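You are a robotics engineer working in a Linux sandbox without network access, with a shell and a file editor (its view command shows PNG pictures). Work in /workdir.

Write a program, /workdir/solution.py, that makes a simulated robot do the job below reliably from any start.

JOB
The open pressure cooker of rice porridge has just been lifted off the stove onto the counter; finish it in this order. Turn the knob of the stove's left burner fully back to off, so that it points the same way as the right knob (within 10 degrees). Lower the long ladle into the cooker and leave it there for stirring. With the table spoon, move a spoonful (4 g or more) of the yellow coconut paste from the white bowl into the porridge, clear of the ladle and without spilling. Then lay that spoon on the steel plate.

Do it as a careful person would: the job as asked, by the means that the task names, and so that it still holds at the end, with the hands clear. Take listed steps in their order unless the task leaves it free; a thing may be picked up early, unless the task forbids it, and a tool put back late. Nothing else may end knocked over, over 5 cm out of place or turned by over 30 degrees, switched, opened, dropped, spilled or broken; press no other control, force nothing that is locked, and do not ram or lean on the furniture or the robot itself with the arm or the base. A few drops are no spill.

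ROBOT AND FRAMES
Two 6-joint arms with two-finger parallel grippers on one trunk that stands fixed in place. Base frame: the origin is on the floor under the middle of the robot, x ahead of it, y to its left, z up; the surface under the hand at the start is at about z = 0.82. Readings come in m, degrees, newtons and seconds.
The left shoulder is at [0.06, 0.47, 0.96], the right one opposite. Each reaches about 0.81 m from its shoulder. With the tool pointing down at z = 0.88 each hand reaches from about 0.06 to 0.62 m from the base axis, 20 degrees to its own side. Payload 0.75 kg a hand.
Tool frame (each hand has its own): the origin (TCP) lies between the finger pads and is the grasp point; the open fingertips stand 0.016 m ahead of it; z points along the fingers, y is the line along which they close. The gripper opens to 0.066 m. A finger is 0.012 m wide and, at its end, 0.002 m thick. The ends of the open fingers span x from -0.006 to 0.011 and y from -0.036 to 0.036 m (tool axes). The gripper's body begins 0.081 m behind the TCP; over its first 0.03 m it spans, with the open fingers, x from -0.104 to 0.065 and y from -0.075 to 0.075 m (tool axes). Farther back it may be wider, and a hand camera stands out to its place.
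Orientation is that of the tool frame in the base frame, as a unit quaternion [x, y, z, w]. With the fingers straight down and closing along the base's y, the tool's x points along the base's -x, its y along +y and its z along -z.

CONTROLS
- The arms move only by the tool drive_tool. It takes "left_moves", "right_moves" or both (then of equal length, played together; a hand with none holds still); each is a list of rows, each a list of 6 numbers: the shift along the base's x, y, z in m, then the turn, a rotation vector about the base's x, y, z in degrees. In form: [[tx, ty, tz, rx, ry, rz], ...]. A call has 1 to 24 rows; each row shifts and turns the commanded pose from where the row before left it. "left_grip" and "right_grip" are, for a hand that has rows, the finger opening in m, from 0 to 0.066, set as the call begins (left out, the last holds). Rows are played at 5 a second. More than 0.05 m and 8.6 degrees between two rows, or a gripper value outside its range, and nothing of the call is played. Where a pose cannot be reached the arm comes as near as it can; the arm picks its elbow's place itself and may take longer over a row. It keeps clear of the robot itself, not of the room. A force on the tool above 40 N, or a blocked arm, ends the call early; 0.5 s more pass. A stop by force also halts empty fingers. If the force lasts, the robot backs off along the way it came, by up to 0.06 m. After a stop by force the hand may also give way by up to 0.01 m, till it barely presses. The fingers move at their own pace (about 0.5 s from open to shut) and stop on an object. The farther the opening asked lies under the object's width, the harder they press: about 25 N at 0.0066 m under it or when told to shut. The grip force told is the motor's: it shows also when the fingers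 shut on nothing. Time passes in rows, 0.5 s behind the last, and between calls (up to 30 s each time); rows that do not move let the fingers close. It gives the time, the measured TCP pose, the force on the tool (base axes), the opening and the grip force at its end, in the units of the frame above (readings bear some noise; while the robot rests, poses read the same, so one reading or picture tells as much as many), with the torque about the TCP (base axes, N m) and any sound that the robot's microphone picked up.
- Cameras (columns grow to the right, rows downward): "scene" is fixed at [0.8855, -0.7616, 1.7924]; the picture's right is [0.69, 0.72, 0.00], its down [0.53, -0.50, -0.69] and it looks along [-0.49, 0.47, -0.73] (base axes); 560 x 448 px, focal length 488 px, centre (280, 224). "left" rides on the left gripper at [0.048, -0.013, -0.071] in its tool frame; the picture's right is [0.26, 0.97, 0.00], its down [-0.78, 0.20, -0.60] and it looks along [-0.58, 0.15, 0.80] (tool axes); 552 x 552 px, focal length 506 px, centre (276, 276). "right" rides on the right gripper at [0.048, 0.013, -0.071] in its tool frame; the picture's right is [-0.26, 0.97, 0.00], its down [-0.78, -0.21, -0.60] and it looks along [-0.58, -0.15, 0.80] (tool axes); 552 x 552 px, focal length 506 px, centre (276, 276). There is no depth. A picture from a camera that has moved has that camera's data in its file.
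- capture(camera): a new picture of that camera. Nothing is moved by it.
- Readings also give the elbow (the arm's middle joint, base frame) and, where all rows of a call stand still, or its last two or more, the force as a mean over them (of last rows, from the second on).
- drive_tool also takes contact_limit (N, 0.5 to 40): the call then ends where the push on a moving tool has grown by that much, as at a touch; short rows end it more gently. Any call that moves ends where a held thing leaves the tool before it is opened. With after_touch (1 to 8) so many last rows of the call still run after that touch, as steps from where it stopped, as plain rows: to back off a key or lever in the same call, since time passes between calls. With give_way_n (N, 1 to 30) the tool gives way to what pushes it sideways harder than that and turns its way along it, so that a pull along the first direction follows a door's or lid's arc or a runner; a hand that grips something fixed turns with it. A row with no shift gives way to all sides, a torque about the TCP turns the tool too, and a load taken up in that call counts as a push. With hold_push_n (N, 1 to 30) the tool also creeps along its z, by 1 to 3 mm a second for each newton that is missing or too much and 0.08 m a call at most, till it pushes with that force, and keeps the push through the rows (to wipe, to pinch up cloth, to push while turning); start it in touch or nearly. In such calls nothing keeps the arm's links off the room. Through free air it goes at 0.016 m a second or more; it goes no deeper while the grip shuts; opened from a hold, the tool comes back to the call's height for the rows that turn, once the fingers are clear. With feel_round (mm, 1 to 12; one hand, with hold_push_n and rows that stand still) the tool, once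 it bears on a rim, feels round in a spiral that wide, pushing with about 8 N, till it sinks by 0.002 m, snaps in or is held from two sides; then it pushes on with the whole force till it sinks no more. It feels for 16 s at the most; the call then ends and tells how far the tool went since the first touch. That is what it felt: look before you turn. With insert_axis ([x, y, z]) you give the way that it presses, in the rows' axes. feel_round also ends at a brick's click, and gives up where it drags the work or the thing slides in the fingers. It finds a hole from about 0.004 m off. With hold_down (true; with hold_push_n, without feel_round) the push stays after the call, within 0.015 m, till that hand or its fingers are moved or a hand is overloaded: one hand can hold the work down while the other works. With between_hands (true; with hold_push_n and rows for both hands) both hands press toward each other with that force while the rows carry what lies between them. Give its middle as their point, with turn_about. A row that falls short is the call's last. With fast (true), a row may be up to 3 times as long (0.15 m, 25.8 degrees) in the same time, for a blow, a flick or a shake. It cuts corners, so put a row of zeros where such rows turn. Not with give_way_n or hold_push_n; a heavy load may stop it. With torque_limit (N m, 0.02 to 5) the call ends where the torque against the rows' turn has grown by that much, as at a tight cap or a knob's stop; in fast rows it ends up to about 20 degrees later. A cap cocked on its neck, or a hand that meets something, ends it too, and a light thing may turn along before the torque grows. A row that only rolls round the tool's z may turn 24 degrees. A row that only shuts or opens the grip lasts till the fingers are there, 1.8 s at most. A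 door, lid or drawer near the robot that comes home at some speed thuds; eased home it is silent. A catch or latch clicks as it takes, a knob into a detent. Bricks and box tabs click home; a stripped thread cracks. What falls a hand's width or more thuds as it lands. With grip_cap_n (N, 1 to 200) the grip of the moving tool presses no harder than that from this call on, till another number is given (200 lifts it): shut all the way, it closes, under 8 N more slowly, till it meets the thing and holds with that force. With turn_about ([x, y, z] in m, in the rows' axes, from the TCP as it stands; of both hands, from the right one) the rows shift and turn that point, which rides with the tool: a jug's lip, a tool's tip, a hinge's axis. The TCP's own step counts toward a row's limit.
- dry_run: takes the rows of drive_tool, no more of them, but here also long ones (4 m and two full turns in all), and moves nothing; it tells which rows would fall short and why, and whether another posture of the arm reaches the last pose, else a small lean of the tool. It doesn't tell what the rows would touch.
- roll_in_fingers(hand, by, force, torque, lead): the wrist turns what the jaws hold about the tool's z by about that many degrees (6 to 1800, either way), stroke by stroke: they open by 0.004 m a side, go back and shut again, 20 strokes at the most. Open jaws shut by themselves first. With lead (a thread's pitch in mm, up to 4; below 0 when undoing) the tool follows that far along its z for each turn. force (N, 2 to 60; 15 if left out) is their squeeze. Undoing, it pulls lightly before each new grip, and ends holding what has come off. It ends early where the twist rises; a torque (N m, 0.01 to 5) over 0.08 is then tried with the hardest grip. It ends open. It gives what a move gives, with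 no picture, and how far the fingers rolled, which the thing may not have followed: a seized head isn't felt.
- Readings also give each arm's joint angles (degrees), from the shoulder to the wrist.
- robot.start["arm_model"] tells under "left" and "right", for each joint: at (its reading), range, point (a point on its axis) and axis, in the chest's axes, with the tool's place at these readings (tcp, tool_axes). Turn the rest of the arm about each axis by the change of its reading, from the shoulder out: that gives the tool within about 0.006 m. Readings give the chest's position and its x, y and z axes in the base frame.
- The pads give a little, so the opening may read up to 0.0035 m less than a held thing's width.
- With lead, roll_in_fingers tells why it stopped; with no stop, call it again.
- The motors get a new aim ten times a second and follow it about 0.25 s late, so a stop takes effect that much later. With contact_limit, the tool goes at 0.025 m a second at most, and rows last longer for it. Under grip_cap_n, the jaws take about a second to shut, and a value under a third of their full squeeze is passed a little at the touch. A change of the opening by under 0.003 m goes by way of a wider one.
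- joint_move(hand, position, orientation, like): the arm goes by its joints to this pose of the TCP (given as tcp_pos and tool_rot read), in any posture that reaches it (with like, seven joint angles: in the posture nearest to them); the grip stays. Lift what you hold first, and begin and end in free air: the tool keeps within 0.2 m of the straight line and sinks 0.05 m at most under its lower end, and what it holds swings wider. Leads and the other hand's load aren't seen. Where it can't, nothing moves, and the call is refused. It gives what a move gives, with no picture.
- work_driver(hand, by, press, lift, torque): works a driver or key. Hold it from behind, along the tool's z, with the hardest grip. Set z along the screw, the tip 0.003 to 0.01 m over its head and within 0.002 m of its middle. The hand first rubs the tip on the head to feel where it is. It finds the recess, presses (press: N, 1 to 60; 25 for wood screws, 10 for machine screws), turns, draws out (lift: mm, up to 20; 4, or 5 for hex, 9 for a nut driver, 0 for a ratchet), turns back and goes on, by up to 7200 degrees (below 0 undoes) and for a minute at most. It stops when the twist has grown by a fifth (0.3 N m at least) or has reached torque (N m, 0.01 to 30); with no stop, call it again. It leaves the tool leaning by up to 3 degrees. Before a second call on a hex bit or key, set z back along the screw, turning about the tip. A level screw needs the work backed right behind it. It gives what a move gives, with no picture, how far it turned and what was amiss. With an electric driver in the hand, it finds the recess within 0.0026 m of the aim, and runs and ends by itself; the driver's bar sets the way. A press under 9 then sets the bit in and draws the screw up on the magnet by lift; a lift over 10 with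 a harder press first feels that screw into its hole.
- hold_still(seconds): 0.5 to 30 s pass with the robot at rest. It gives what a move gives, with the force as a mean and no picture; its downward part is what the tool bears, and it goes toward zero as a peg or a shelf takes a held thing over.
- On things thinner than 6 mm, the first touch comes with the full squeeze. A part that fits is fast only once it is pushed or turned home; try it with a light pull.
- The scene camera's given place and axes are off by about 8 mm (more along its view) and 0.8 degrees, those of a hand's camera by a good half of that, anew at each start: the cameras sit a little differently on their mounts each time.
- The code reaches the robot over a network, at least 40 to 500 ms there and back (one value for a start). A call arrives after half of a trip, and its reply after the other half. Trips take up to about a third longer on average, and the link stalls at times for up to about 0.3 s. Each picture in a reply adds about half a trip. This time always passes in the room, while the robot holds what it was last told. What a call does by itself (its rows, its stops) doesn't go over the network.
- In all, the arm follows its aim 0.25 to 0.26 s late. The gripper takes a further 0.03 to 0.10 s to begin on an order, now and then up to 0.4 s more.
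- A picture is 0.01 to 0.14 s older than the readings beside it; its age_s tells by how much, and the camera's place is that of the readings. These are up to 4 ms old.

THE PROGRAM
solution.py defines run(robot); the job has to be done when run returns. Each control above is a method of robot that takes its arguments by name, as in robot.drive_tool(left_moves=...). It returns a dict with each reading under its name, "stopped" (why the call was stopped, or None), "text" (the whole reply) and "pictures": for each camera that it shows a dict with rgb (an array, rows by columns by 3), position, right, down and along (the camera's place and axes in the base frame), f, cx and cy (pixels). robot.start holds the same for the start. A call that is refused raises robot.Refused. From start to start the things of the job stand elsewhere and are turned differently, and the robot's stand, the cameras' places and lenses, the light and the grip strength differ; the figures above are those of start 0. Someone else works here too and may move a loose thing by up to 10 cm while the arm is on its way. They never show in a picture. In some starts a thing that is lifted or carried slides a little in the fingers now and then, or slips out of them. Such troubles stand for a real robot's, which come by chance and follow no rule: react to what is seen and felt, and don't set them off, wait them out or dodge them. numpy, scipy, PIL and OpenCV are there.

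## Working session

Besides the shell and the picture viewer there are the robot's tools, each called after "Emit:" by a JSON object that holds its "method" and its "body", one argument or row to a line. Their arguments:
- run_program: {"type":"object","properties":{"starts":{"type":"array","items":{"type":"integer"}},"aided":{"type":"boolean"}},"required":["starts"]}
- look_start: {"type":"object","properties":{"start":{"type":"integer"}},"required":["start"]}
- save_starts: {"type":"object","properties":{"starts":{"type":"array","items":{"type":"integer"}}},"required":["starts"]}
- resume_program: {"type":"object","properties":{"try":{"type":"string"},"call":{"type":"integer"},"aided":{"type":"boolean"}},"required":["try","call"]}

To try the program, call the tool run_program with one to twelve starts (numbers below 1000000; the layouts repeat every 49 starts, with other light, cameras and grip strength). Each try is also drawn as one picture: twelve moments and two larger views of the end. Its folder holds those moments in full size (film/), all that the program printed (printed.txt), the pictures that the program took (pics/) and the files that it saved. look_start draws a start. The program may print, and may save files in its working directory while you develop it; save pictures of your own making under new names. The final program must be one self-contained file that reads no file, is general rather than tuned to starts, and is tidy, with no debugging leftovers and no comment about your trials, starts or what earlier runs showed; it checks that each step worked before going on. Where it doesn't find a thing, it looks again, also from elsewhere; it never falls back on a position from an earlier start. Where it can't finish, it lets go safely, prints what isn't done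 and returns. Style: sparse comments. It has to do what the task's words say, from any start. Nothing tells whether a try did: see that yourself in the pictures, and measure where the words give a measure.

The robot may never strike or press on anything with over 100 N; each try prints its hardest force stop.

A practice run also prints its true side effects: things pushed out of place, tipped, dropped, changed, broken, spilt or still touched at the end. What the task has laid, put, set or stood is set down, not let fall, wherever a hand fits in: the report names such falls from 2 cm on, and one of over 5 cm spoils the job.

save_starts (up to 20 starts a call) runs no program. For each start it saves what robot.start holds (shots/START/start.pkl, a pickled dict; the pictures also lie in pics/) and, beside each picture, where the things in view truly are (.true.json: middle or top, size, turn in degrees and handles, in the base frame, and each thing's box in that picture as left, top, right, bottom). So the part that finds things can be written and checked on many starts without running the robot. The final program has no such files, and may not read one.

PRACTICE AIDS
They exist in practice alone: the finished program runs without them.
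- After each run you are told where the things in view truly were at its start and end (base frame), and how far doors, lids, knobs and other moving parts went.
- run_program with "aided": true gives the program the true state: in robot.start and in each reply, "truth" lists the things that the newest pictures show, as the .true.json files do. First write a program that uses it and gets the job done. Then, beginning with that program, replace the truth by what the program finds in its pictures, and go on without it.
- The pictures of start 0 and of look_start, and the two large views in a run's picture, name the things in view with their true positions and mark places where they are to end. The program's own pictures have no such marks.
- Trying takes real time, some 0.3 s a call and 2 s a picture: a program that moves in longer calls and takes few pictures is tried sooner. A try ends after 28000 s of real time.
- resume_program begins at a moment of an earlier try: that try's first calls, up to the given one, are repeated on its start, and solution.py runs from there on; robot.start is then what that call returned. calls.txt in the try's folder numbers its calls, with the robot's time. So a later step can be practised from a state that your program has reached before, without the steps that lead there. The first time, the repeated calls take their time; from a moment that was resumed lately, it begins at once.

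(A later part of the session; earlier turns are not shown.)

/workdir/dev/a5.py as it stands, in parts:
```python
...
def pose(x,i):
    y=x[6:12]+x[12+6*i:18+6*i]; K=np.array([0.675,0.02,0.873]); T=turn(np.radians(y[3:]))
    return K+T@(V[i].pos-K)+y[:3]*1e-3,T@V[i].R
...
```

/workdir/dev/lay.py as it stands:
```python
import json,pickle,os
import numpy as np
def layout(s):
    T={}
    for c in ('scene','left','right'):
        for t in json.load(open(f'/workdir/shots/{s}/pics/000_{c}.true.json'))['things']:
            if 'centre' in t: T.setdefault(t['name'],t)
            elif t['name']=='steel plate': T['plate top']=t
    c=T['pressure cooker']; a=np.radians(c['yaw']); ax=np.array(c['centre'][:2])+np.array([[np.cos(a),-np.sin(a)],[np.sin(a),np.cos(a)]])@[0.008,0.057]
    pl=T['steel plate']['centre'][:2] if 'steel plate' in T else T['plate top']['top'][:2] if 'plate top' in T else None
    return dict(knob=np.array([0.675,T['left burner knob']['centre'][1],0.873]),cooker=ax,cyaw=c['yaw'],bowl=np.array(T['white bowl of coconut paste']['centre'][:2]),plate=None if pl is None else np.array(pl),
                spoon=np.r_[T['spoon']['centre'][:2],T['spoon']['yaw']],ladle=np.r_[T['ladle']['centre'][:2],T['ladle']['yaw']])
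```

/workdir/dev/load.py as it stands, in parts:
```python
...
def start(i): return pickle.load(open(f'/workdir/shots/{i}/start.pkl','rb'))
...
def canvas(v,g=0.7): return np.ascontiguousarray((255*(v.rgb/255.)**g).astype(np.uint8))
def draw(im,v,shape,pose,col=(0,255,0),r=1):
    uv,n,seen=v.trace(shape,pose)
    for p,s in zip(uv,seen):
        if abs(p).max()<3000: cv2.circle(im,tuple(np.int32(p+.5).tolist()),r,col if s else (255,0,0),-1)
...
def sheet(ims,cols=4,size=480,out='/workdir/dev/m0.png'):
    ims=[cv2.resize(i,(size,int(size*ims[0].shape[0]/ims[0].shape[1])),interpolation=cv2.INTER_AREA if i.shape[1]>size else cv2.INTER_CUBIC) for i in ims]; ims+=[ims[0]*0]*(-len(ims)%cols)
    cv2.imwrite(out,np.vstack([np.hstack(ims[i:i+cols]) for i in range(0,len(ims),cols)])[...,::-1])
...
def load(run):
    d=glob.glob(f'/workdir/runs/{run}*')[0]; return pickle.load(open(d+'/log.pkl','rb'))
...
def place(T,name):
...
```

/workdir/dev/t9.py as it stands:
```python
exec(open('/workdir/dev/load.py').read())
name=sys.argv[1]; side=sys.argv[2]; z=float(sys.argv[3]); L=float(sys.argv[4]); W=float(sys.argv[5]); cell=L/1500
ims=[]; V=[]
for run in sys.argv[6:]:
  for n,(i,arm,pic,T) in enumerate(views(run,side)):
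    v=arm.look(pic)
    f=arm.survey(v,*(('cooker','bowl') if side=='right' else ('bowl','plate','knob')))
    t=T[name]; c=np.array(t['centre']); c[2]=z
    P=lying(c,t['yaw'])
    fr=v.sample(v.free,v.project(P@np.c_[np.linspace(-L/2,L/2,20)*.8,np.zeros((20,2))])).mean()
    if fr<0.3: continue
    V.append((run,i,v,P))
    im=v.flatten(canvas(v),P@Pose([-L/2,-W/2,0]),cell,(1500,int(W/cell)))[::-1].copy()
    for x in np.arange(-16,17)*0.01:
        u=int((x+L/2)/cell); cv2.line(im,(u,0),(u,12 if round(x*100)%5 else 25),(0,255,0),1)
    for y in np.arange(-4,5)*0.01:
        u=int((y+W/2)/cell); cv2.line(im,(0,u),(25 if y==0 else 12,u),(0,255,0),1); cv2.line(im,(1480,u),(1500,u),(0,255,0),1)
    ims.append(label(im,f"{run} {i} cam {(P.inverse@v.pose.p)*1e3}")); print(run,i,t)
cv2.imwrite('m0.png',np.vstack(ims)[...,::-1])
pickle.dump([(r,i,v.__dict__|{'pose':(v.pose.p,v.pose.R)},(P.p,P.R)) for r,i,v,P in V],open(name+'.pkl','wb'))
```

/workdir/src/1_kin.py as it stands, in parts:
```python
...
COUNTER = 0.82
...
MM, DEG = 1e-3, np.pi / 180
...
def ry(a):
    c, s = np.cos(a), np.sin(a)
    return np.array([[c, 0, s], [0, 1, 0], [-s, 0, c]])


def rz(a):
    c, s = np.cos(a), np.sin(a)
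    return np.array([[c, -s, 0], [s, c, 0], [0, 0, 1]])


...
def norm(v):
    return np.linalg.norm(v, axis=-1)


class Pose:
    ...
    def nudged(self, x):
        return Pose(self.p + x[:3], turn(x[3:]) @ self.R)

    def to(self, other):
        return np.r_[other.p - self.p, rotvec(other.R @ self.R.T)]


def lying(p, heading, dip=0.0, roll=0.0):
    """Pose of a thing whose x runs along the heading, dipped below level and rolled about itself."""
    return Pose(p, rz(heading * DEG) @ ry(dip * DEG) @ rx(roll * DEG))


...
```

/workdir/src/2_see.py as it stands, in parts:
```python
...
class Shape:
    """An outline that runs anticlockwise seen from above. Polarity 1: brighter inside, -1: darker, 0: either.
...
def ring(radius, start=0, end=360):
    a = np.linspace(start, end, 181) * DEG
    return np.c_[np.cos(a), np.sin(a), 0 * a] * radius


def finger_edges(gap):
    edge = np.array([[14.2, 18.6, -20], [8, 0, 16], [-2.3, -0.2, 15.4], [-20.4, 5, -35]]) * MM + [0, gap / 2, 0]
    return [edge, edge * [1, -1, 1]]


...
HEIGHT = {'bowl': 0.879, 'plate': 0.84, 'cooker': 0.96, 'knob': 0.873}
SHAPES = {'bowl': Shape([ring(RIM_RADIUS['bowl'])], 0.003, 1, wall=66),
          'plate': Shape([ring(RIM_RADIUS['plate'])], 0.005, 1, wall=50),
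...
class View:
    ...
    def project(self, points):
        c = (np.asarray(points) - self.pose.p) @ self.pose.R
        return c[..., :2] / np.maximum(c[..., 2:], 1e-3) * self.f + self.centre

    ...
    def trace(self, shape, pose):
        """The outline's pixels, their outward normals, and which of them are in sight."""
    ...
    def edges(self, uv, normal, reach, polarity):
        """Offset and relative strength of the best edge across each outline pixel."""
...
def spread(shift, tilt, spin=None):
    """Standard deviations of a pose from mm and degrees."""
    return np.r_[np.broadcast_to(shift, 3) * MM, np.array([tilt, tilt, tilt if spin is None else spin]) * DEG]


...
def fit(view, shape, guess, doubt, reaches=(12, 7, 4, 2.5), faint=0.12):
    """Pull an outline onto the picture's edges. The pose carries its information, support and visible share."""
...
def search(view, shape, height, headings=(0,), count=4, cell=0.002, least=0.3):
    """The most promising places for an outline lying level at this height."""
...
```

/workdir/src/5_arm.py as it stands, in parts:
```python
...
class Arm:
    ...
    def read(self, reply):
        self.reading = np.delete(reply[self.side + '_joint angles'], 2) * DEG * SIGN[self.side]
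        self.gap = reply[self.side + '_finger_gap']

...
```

View /workdir/dev/m0.png

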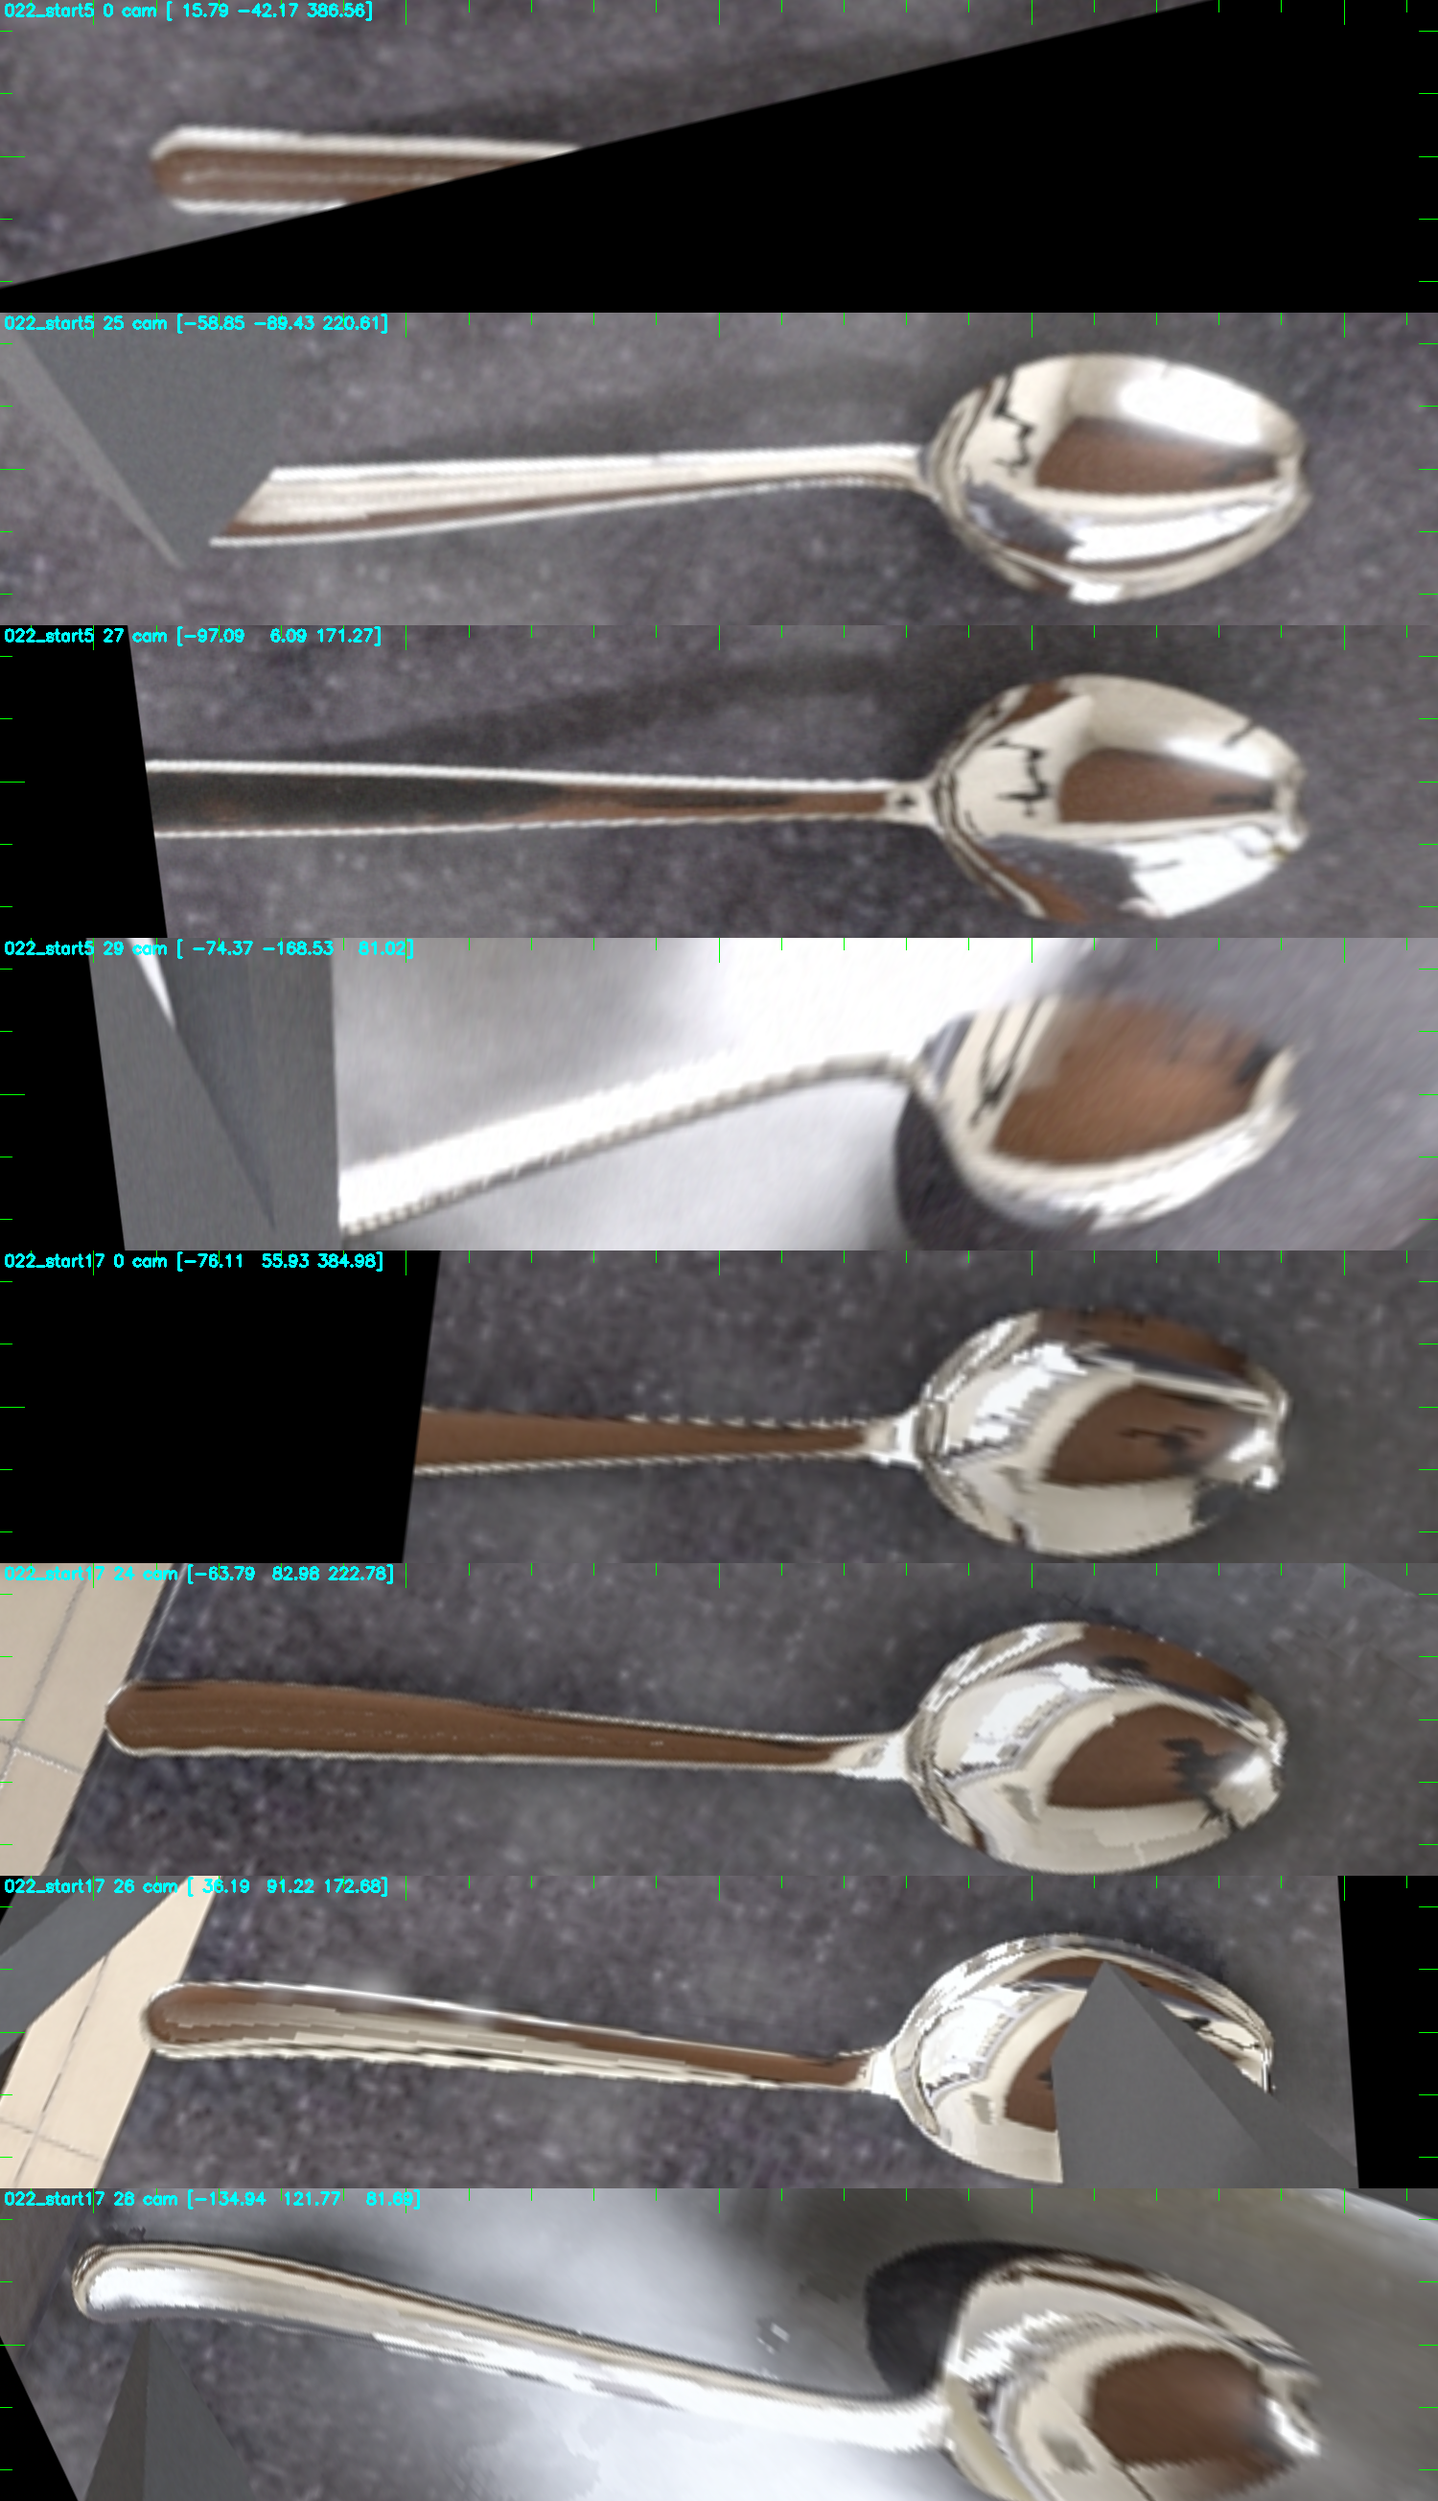

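```bash
cd /workdir/dev; python3 t9.py ladle right 0.84 0.36 0.085 022_start5 022_start17 | cut -c1-220 | sed -n '1p;$p'; python3 -c "
import cv2; i=cv2.imread('m0.png'); h=i.shape[0]; print(h); cv2.imwrite('m0.png',cv2.resize(i,None,fx=0.72,fy=0.72,interpolation=cv2.INTER_AREA))"
```

```text
022_start5 0 {'name': 'ladle', 'centre': [0.298, -0.397, 0.825], 'size': [0.318, 0.068, 0.05], 'yaw': -89.0, 'tilt': 10, 'foot_top_z': [0.774, 0.876]}
022_start17 14 {'name': 'ladle', 'centre': [0.298, -0.447, 0.825], 'size': [0.318, 0.068, 0.05], 'yaw': -89.0, 'tilt': 10, 'foot_top_z': [0.774, 0.876]}
3894
```

View /workdir/dev/m0.png

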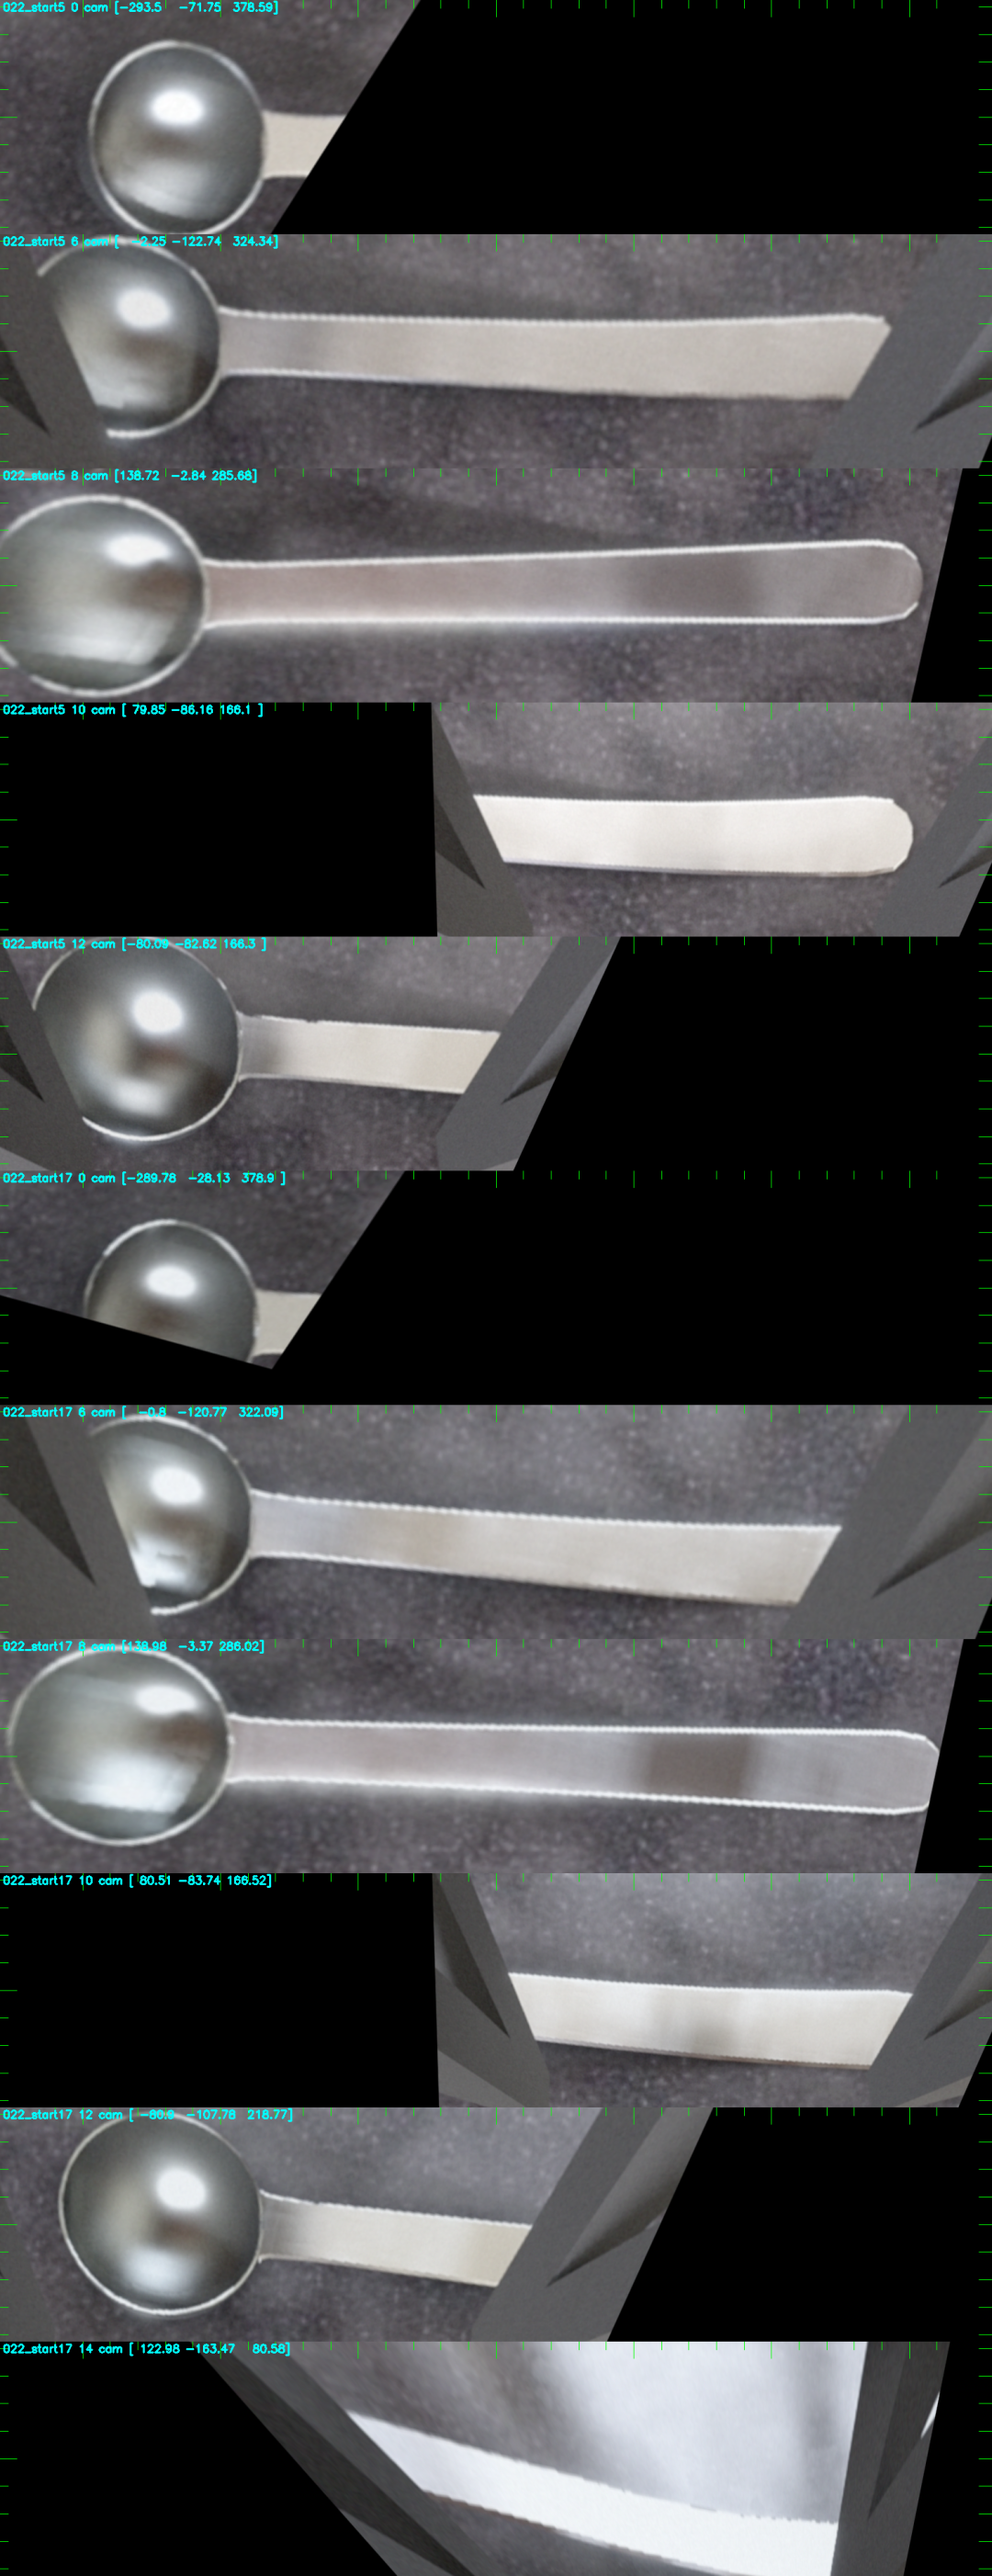

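```bash
cd /workdir/dev; cat > t10.py <<'E'
exec(open('/workdir/dev/load.py').read())
from scipy.optimize import least_squares
from scipy.interpolate import PchipInterpolator as PI
name=sys.argv[1]
V=[]
for r,i,d,(p,R) in pickle.load(open(name+'.pkl','rb')):
    v=View.__new__(View); v.__dict__.update(d); v.pose=Pose(*d['pose'])
    P=Pose([p[0],p[1],COUNTER],R@rz(np.pi if name=='ladle' else 0)); V.append([v,P,P])
if name=='ladle':
    X=np.array([-155,-152,-146,-136,-100,-60,-20,30,75,90.]); W0=np.array([0,7,12,14.3,13.5,12.6,11.8,11,10.7,11.5]); ZX=np.array([-155,-100,-60,-20,30,90.]); Z0=np.array([4,2.5,5,11,20,30.]); E0=np.array([124,36,34,10.])
    def lines(t):
        w=np.r_[0,t[:9]]; z=PI(ZX,t[9:15]); cx,cz,r,tl=t[15:19]; x=X+np.where(X<-130,t[19],0)
        xs=np.r_[x[:3],np.linspace(x[3],x[-1],40)]; h=np.c_[xs,np.interp(xs,x,w),z(np.clip(xs,-155,90))]
        return [np.vstack([h[::-1],h[1:]*[1,-1,1]])*MM,(ring(r,-155,155)@ry(-tl*DEG).T+[cx,0,cz])*MM]
    t0=np.r_[W0[1:],Z0,E0,0]; sd=np.r_[np.full(9,2),np.full(6,4),3,4,1,5,3]
else:
    X=np.array([-94.5,-93,-89,-70,-45,-15,15,27,33,38,47,60,75,86,92,94.5]); W0=np.array([0,3,5.7,5.9,5.2,4,2.8,2.8,4,9.5,16.5,19.5,17,12,7,0]); ZX=np.array([-94.5,-75,-45,-15,15,27,38,60,94.5]); Z0=np.array([4,3.5,7,11,16,17.5,15,12,12.])
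    def lines(t):
        w=np.r_[0,t[:14],0]; z=PI(ZX,t[14:23]); xs=np.unique(np.r_[X,np.linspace(-89,92,60)]); h=np.c_[xs,PI(X,w)(xs),z(xs)]
        return [np.vstack([h[::-1],h[1:]*[1,-1,1]])*MM]
    t0=np.r_[W0[1:-1],Z0]; sd=np.r_[np.full(14,1.5),np.full(9,3)]
t=t0.copy(); D=spread([8,8,3],1,3)
def pts(t):
    return np.vstack([ (l[1:]+l[:-1])/2 for l in lines(t)])
for it in range(7):
    sh=Shape(lines(t),0.002,1)
    obs=[]
    ls=lines(t); full=Shape(ls,0.002,1); full.points=pts(t); tg=np.vstack([np.diff(l,axis=0) for l in ls]); full.tangents=tg/norm(tg)[:,None]
    for e in V:
        v,P,G=e
        if it==0:
            c=[fit(v,sh,G@Pose([a,b,0]),D,(14,8,5,3),0.1) for a in(-.008,0,.008) for b in (-.008,-.004,0,.004,.008)]; e[1]=max(c,key=lambda p:p.support)
        uv,n,seen=v.trace(full,e[1]); off,st=v.edges(uv,n,(6,5,4,3,3,3,3)[it],1); use=seen&(st>0.12)
        obs.append((use,(uv+n*off[:,None])[use],n[use]))
    def res(x):
        p=pts(x[:len(t)]); out=[(x[:len(t)]-t0)/sd]
        for k,((v,P,G),(use,tg,n)) in enumerate(zip(V,obs)):
            Q=P.nudged(x[len(t)+6*k:][:6]*1e-3); m=((tg-v.project(Q@p[use]))*n).sum(1)/1.5
            out+=[np.sign(m)*np.sqrt(np.log1p(m*m)),G.to(Q)/D]
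        return np.concatenate(out)
    s=least_squares(res,np.r_[t,np.zeros(6*len(V))],max_nfev=12); 
    for k,e in enumerate(V): e[1]=e[1].nudged(s.x[len(t)+6*k:][:6]*1e-3)
    t=s.x[:len(t)]
print(t, s.cost)
ims=[]
for v,P,G in V:
    sh=Shape(lines(t),0.003,1); f=fit(v,sh,P,D,(3,2.5)); print(G.to(P)*[1e3,1e3,1e3,57,57,57],round(f.support,2),round(f.share,2))
    im=canvas(v); draw(im,v,sh,P); ims.append(im[::-1,::-1])
sheet(ims,4,420)
E
python3 t10.py ladle; cp m0.png m1.png;  python3 t10.py spoon
```

```text
[  8.55  14.88  15.99  14.8   14.25  12.96  11.64  10.69  11.38   0.07   2.17   4.05  10.33  19.07  29.54 124.12  35.95  34.54   9.85  -4.25] 44.91759380382593
[-12.83  -1.02   3.37  -0.43   0.18  -0.47] 1.0 0.32
[ 1.22  4.31  1.31  0.06 -0.18  1.48] 1.0 0.82
[-1.38  2.43  2.74 -0.11 -0.08  1.13] 0.97 1.0
[-0.39 -2.71 -0.97  0.71  0.37  2.28] 0.97 0.5
[ 0.13  0.97 -1.76 -0.28  0.29  0.77] 0.96 0.44
[-15.18   0.63  -0.54   0.32   0.44  -1.28] 1.0 0.17
[-6.32 -5.92 -1.07 -0.03  0.12 -1.52] 1.0 0.72
[-0.76 -4.47  1.72 -0.71 -0.49 -2.13] 0.99 0.96
[-2.32 -7.97 -2.25  0.74  0.53 -0.64] 0.99 0.4
[-7.42 -6.36 -2.13 -0.11  0.21 -2.04] 0.94 0.53
[ 4.44 -8.32 -4.55  0.44  1.27 -0.49] 0.83 0.46
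[ 3.2   6.55  6.28  5.52  4.14  3.15  3.11  4.13  9.65 16.55 19.7  17.43 11.96  7.07  3.05  1.79  5.62 11.16 16.41 17.55 15.18 13.6  13.96] 74.31979223289854
[-3.05  0.43  0.42  0.09 -0.04 -1.06] 0.9 0.22
[-2.83  1.77  1.45  0.14  0.29  0.26] 0.96 0.88
[-3.4   0.62 -0.27  0.38  1.2   0.12] 0.89 0.96
[-3.09  6.45 -0.25 -0.47  1.16 -1.48] 0.62 0.77
[-1.91 -6.74 -0.25 -0.45 -0.02  1.62] 0.81 0.72
[-4.8  -5.35  2.05 -0.68 -0.97 -0.01] 0.85 1.0
[-4.62 -5.48 -0.07  0.35  0.    0.  ] 0.94 0.9
[-0.21 -9.38 -2.76  0.87 -1.18  1.97] 0.71 0.99
```

View /workdir/dev/m1.png

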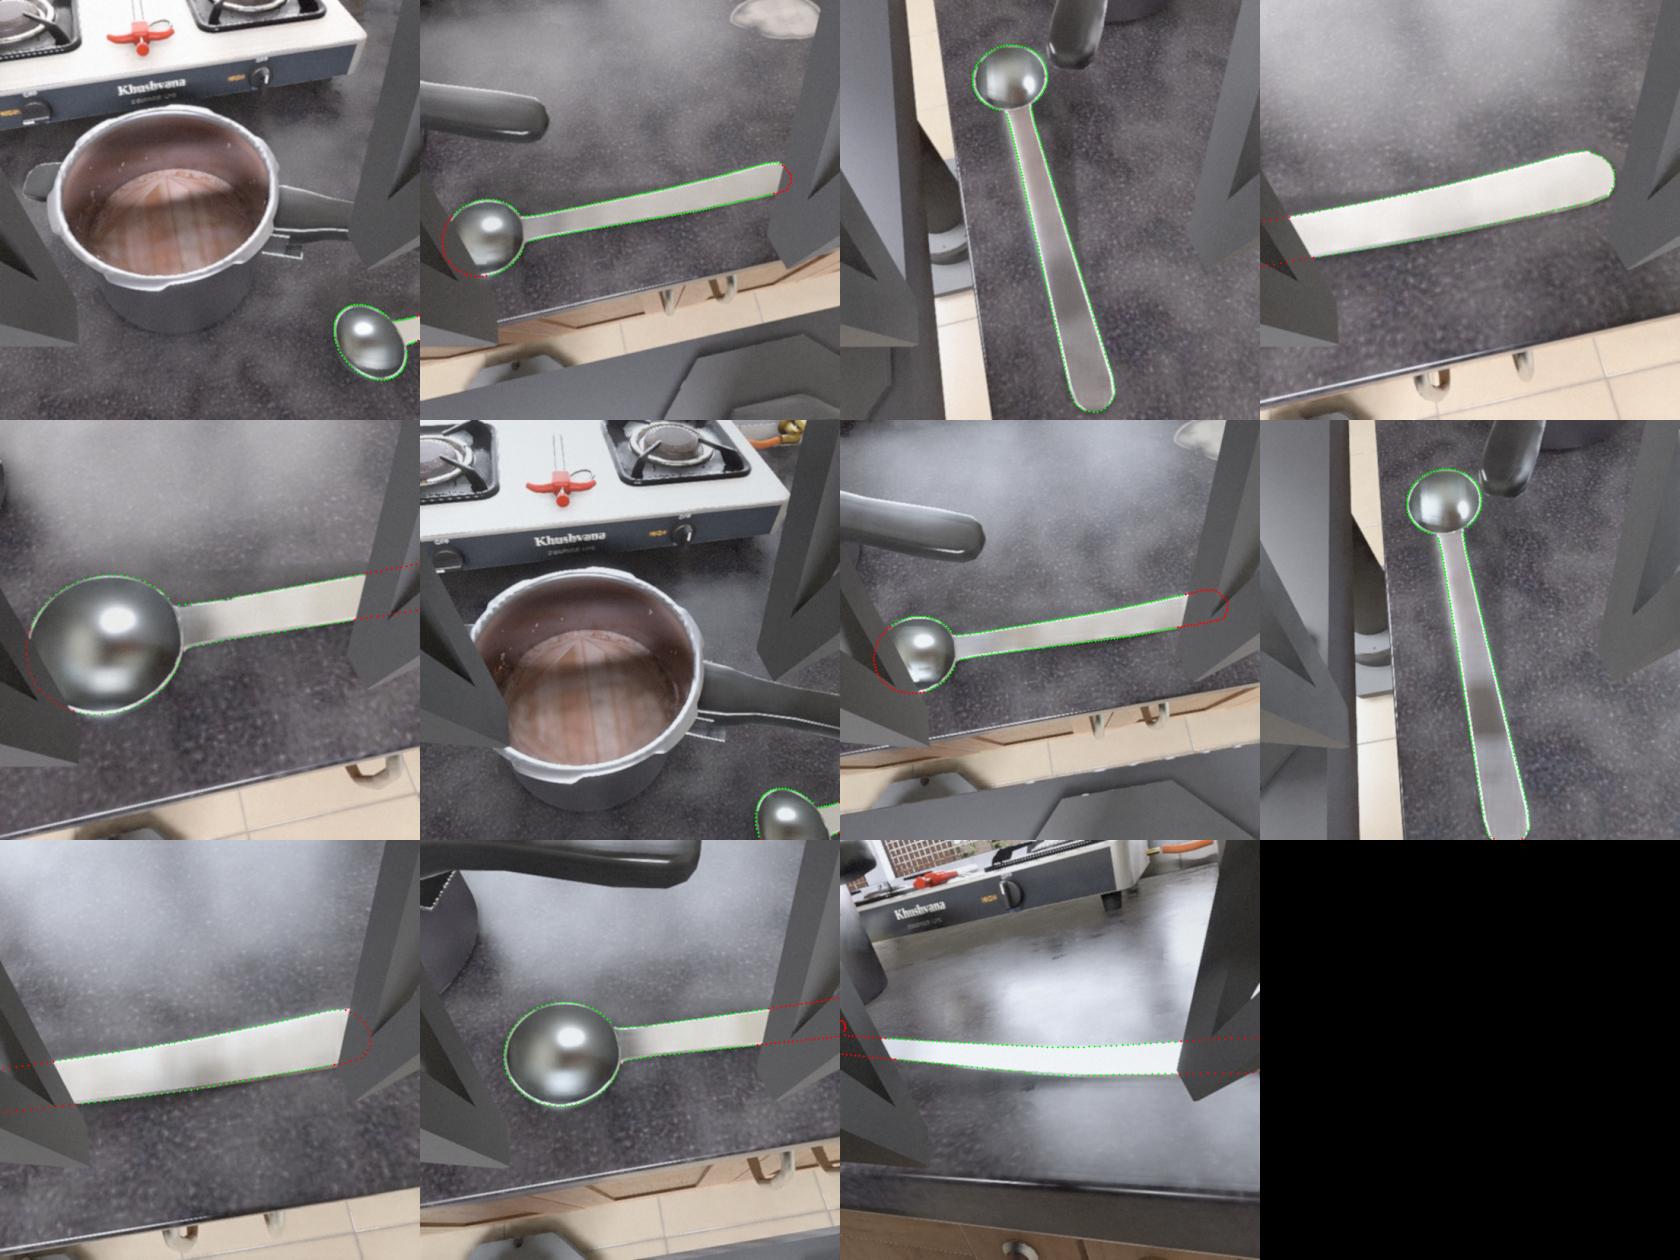

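View /workdir/dev/m0.png

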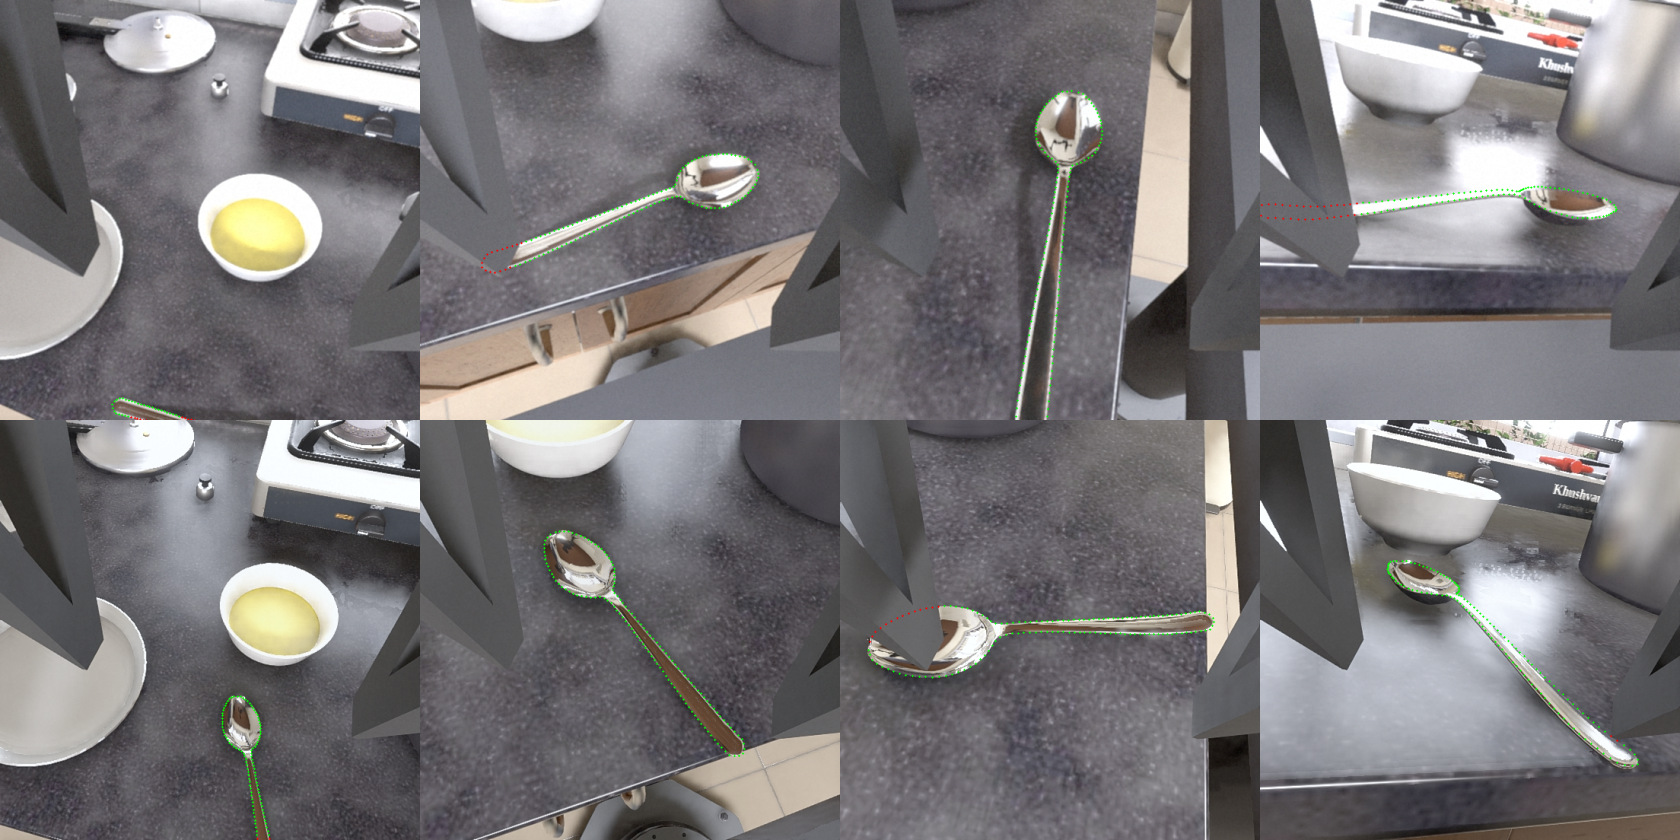

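```bash
cd /workdir; python3 - <<'E'
s=open('src/2_see.py').read()
s=s.replace('''def finger_edges(gap):''','''def both_sides(profile):
    return np.vstack([profile[::-1], profile[1:] * [1, -1, 1]])


def finger_edges(gap):''')
s=s.replace('''SHAPES = {'bowl':''','''# A utensil's frame lies on the counter under its middle, x toward its bowl. Profiles give x, half width and height.
PROFILE = {'ladle': np.array([(-159, 0, 2.5), (-156, 8.5, 2.5), (-150, 14, 2.5), (-140, 15.5, 2.5), (-100, 14.6, 2.5),
                              (-60, 14, 4.5), (-20, 12.8, 10.5), (30, 11.5, 19), (75, 10.7, 27), (90, 11.4, 29.5)]) * MM,
           'spoon': np.array([(-94.5, 0, 3), (-93, 3.2, 3), (-89, 6.3, 2.7), (-70, 6.1, 2.7), (-45, 5.4, 6),
                              (-15, 4.1, 11.2), (15, 3.1, 16.4), (27, 3.1, 17.5), (33, 4.1, 16.5), (38, 9.6, 15.2),
                              (47, 16.5, 14.2), (54, 19, 13.8), (62, 19.7, 13.6), (75, 17.4, 13.7), (86, 12, 13.8),
                              (92, 7, 14), (94.5, 0, 14)]) * MM}
CUP, CUP_RADIUS = np.array([0.124, 0, 0.036]), 0.0345
SHAPES = {'ladle': Shape([both_sides(PROFILE['ladle']), lying(CUP, 0, -10) @ ring(CUP_RADIUS, -155, 155)], 0.004, 1),
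          'spoon': Shape([both_sides(PROFILE['spoon'])], 0.002, 1),
          'bowl':''')
s+='''

def find_utensil(view, name, doubt):
    guesses = search(view, SHAPES[name], COUNTER, range(0, 360, 4), 6, least=0.6)
    found = [fit(view, SHAPES[name], guess, doubt, (7, 4, 2.5)) for guess in guesses]
    return max(found, key=lambda pose: pose.support * np.sqrt(pose.share), default=None)
'''
open('src/2_see.py','w').write(s)
E
cd dev; cat lay.py | head -30; cat > t11.py <<'E'
exec(open('/workdir/dev/load.py').read())
for i in range(40):
    S=start(i); T={t['name']:t for f in glob.glob(f'/workdir/shots/{i}/pics/*.true.json') for t in (lambda j: j if isinstance(j,list) else j.get('things',j))(json.load(open(f))) if 'centre' in t}
    v=View(S['pictures']['scene']); out=f'{i:2d}'
    for name in ('ladle','spoon'):
        t0=time.time(); p=find_utensil(v,name,spread([20,20,8],1,6)); t=T.get(name)
        if t is None: out+=f' | {name} not in view'; continue
        h=t['yaw']+(180 if name=='ladle' else 0)
        out+=f" | {np.array(t['centre'][:2])*1e3} {(h+180)%360-180:5.0f} err {norm(p.p[:2]-t['centre'][:2])*1e3:4.0f} {(p.heading-h+180)%360-180:4.0f} s{p.support:.2f} {time.time()-t0:.1f}s"
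    print(out,place(T,'cooker')[:2]*1e3,place(T,'bowl')[:2]*1e3,place(T,'plate')[:2]*1e3)
E
python3 t11.py
```

```text
import json,pickle,os
import numpy as np
def layout(s):
    T={}
    for c in ('scene','left','right'):
        for t in json.load(open(f'/workdir/shots/{s}/pics/000_{c}.true.json'))['things']:
            if 'centre' in t: T.setdefault(t['name'],t)
            elif t['name']=='steel plate': T['plate top']=t
    c=T['pressure cooker']; a=np.radians(c['yaw']); ax=np.array(c['centre'][:2])+np.array([[np.cos(a),-np.sin(a)],[np.sin(a),np.cos(a)]])@[0.008,0.057]
    pl=T['steel plate']['centre'][:2] if 'steel plate' in T else T['plate top']['top'][:2] if 'plate top' in T else None
    return dict(knob=np.array([0.675,T['left burner knob']['centre'][1],0.873]),cooker=ax,cyaw=c['yaw'],bowl=np.array(T['white bowl of coconut paste']['centre'][:2]),plate=None if pl is None else np.array(pl),
                spoon=np.r_[T['spoon']['centre'][:2],T['spoon']['yaw']],ladle=np.r_[T['ladle']['centre'][:2],T['ladle']['yaw']])
 0 | [ 322. -579.]    93 err  166   -9 s0.60 2.5s | [281.  14.]   -72 err  416  -15 s0.70 2.5s [ 508.   -219.48] [492.  43.] [358. 412.]
 1 | [ 301. -163.]   -92 err  418    8 s0.70 2.2s | [292. 101.]   155 err  670  114 s0.73 2.3s [ 479.   -185.52] [488. 166.] [nan nan]
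 2 | [ 298. -397.]    91 err  372   -5 s0.77 2.2s | [305.  96.]  -168 err  835 -120 s0.75 2.1s [ 440. -120.] [490.  99.] [336. 323.]
 3 | [ 298. -397.]    91 err  243 -178 s0.77 2.3s | [262.  89.]   106 err    9    1 s0.90 2.1s [ 440. -120.] [494. 110.] [358. 332.]
 4 | [ 298. -397.]    91 err  802   -4 s0.64 2.4s | [310. 113.]  -125 err  227   38 s0.66 2.4s [ 507.99 -143.45] [469.  92.] [352. 372.]
 5 | [ 298. -397.]    91 err  824   -4 s0.80 2.2s | [269. 115.]   -86 err   14   -1 s0.88 2.2s [ 440. -120.] [470. 130.] [357. 365.]
 6 | [ 298. -397.]    91 err  431   -4 s0.77 2.3s | [253.  91.]   -83 err   19   -2 s0.82 2.2s [ 440. -120.] [451. 116.] [329. 343.]
 7 | [ 298. -347.]    91 err  427   -4 s0.78 2.2s | [294. 171.]  -138 err  439 -129 s0.64 2.2s [440. -70.] [477. 163.] [339. 447.]
 8 | [ 298. -397.]    91 err  459 -177 s0.80 2.3s | [254.   7.]    87 err   41 -171 s0.58 2.3s [ 440. -120.] [491. 121.] [nan nan]
 9 | [ 298. -347.]    91 err  147   -6 s0.47 2.2s | [320. 160.]   -60 err  286  149 s0.71 2.2s [440. -70.] [492. 221.] [318. 469.]
10 | [ 298. -397.]    91 err  301 -177 s0.73 2.2s | [289.   9.]   -92 err  337 -178 s0.55 2.2s [ 440. -120.] [498. 147.] [327. 392.]
11 | [ 298. -397.]    91 err  880   -4 s0.68 2.3s | [304. 157.]   -79 err  412  -24 s0.64 2.2s [ 440. -120.] [470. 130.] [nan nan]
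12 | [ 253. -446.]    94 err   16    1 s0.82 2.1s | [262.  55.]   -97 err  259   13 s0.76 2.2s [ 440. -120.] [428. 104.] [336. 347.]
13 | [ 298. -347.]    91 err   27    0 s0.97 2.4s | [276.  23.]    92 err  505  179 s0.74 2.4s [ 498.   -106.52] [409. 119.] [366. 467.]
14 | [ 298. -397.]    91 err  408   -3 s0.81 2.5s | [242. 147.]    91 err   24    2 s0.88 2.5s [ 440. -120.] [487. 148.] [336. 398.]
15 | [ 298. -397.]    91 err   18   -1 s0.88 2.5s | [323. 179.]  -112 err  281   72 s0.61 2.6s [ 440. -120.] [470. 130.] [323. 416.]
16 | [ 298. -347.]    91 err  255   -1 s0.47 2.6s | [289. 187.]    33 err  317 -116 s0.88 2.6s [440. -70.] [470. 180.] [nan nan]
17 | [ 298. -447.]    91 err    5   -1 s0.88 2.6s | [312.  61.]    22 err  101 -106 s0.83 2.6s [ 440. -170.] [496.  71.] [378. 302.]
18 | [ 298. -397.]    91 err  863   -3 s0.49 2.6s | [257.  97.]   -89 err  255  173 s0.76 2.6s [ 440. -120.] [470. 130.] [364. 369.]
19 | [ 298. -397.]    91 err   19   -0 s0.85 2.7s | [303. 177.]   -67 err   27   -1 s0.86 2.7s [ 440. -120.] [480. 109.] [nan nan]
20 | [ 298. -397.]    91 err   11    1 s0.94 2.6s | [267. 124.]  -101 err  593   20 s0.63 2.6s [ 496.   -161.52] [488. 129.] [376. 380.]
21 | [ 298. -397.]    91 err   10    0 s0.86 2.5s | [295. 177.]  -180 err  138   97 s0.87 2.4s [ 440. -120.] [495. 125.] [350. 379.]
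22 | [ 298. -347.]    91 err    9   -0 s0.71 2.5s | [315. 212.]  -118 err  827   34 s0.58 2.4s [440. -70.] [483. 163.] [nan nan]
23 | [ 298. -347.]    91 err   16   -0 s0.90 2.5s | [294. 123.]   179 err  144  -91 s0.62 2.5s [440. -70.] [470. 180.] [337. 452.]
24 | [ 252. -377.]    90 err   17   -4 s0.74 2.4s | [241. 127.]   -91 err  141  176 s1.00 2.5s [ 474.89 -106.4 ] [450. 159.] [333. 353.]
25 | [ 298. -397.]    91 err   97 -178 s0.49 2.6s | [293. 120.]   -89 err  300    6 s0.81 2.6s [ 440. -120.] [474.  98.] [nan nan]
26 | [ 298. -397.]    91 err  312 -176 s0.50 2.5s | [251. 129.]   -94 err  113  177 s0.85 2.5s [ 440. -120.] [500. 132.] [nan nan]
27 | [ 298. -397.]    91 err  283 -177 s0.75 2.6s | [294. 147.]  -137 err  513 -131 s0.60 2.6s [ 440. -120.] [494. 199.] [nan nan]
28 | [ 298. -397.]    91 err  901   -6 s0.63 2.6s | [262.  79.]   -74 err  366  161 s0.55 2.7s [ 440. -120.] [498. 178.] [355. 452.]
29 | [ 249. -388.]    91 err   22   -0 s0.86 2.6s | [320. 110.]   -60 err  821  139 s0.67 2.6s [ 440. -120.] [491. 109.] [nan nan]
30 | [ 298. -397.]    91 err  413 -176 s0.72 2.7s | [320. 110.]   -60 err  217  -21 s0.57 2.6s [ 440. -120.] [470. 130.] [352. 390.]
31 | [ 290. -165.]   -82 err  315   -4 s0.75 2.6s | [320. 110.]   -60 err   14    0 s0.86 2.7s [ 498.97 -242.58] [499.  59.] [366. 364.]
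32 | [ 298. -397.]    91 err  408   -4 s0.79 2.4s | [304. 126.]  -141 err  454 -128 s0.58 2.4s [ 440. -120.] [500. 149.] [346. 393.]
33 | [ 298. -397.]    91 err   26    0 s0.85 2.4s | [292. 118.]   -43 err  377  132 s0.41 2.3s [ 440. -120.] [470. 130.] [365. 350.]
34 | [ 267. -421.]    89 err   21   -0 s0.90 2.4s | [244.  97.]   -91 err  558    5 s0.62 2.4s [ 440. -120.] [488. 105.] [331. 378.]
35 | [ 260. -168.]   -93 err   66    6 s0.77 2.6s | [297.  85.]   -20 err  295  122 s0.63 2.6s [ 440. -120.] [487. 112.] [nan nan]
36 | [ 256. -260.]   -89 err    9    0 s0.88 2.5s | [297. 161.]  -165 err  426   83 s0.60 2.5s [ 440. -120.] [484. 109.] [371. 408.]
37 | [ 298. -397.]    91 err  902   -3 s0.91 2.6s | [320. 110.]   -60 err  364  144 s0.37 2.5s [ 440. -120.] [499. 114.] [385. 339.]
38 | [ 298. -397.]    91 err   26   -1 s0.82 2.3s | [264.  76.]    83 err   18    1 s0.79 2.3s [ 440. -120.] [475. 119.] [385. 323.]
39 | [ 298. -447.]    91 err   94   -7 s0.64 2.7s | [296.  77.]   112 err  323  156 s0.76 3.0s [ 504.94 -232.91] [472.  42.] [309. 315.]
```

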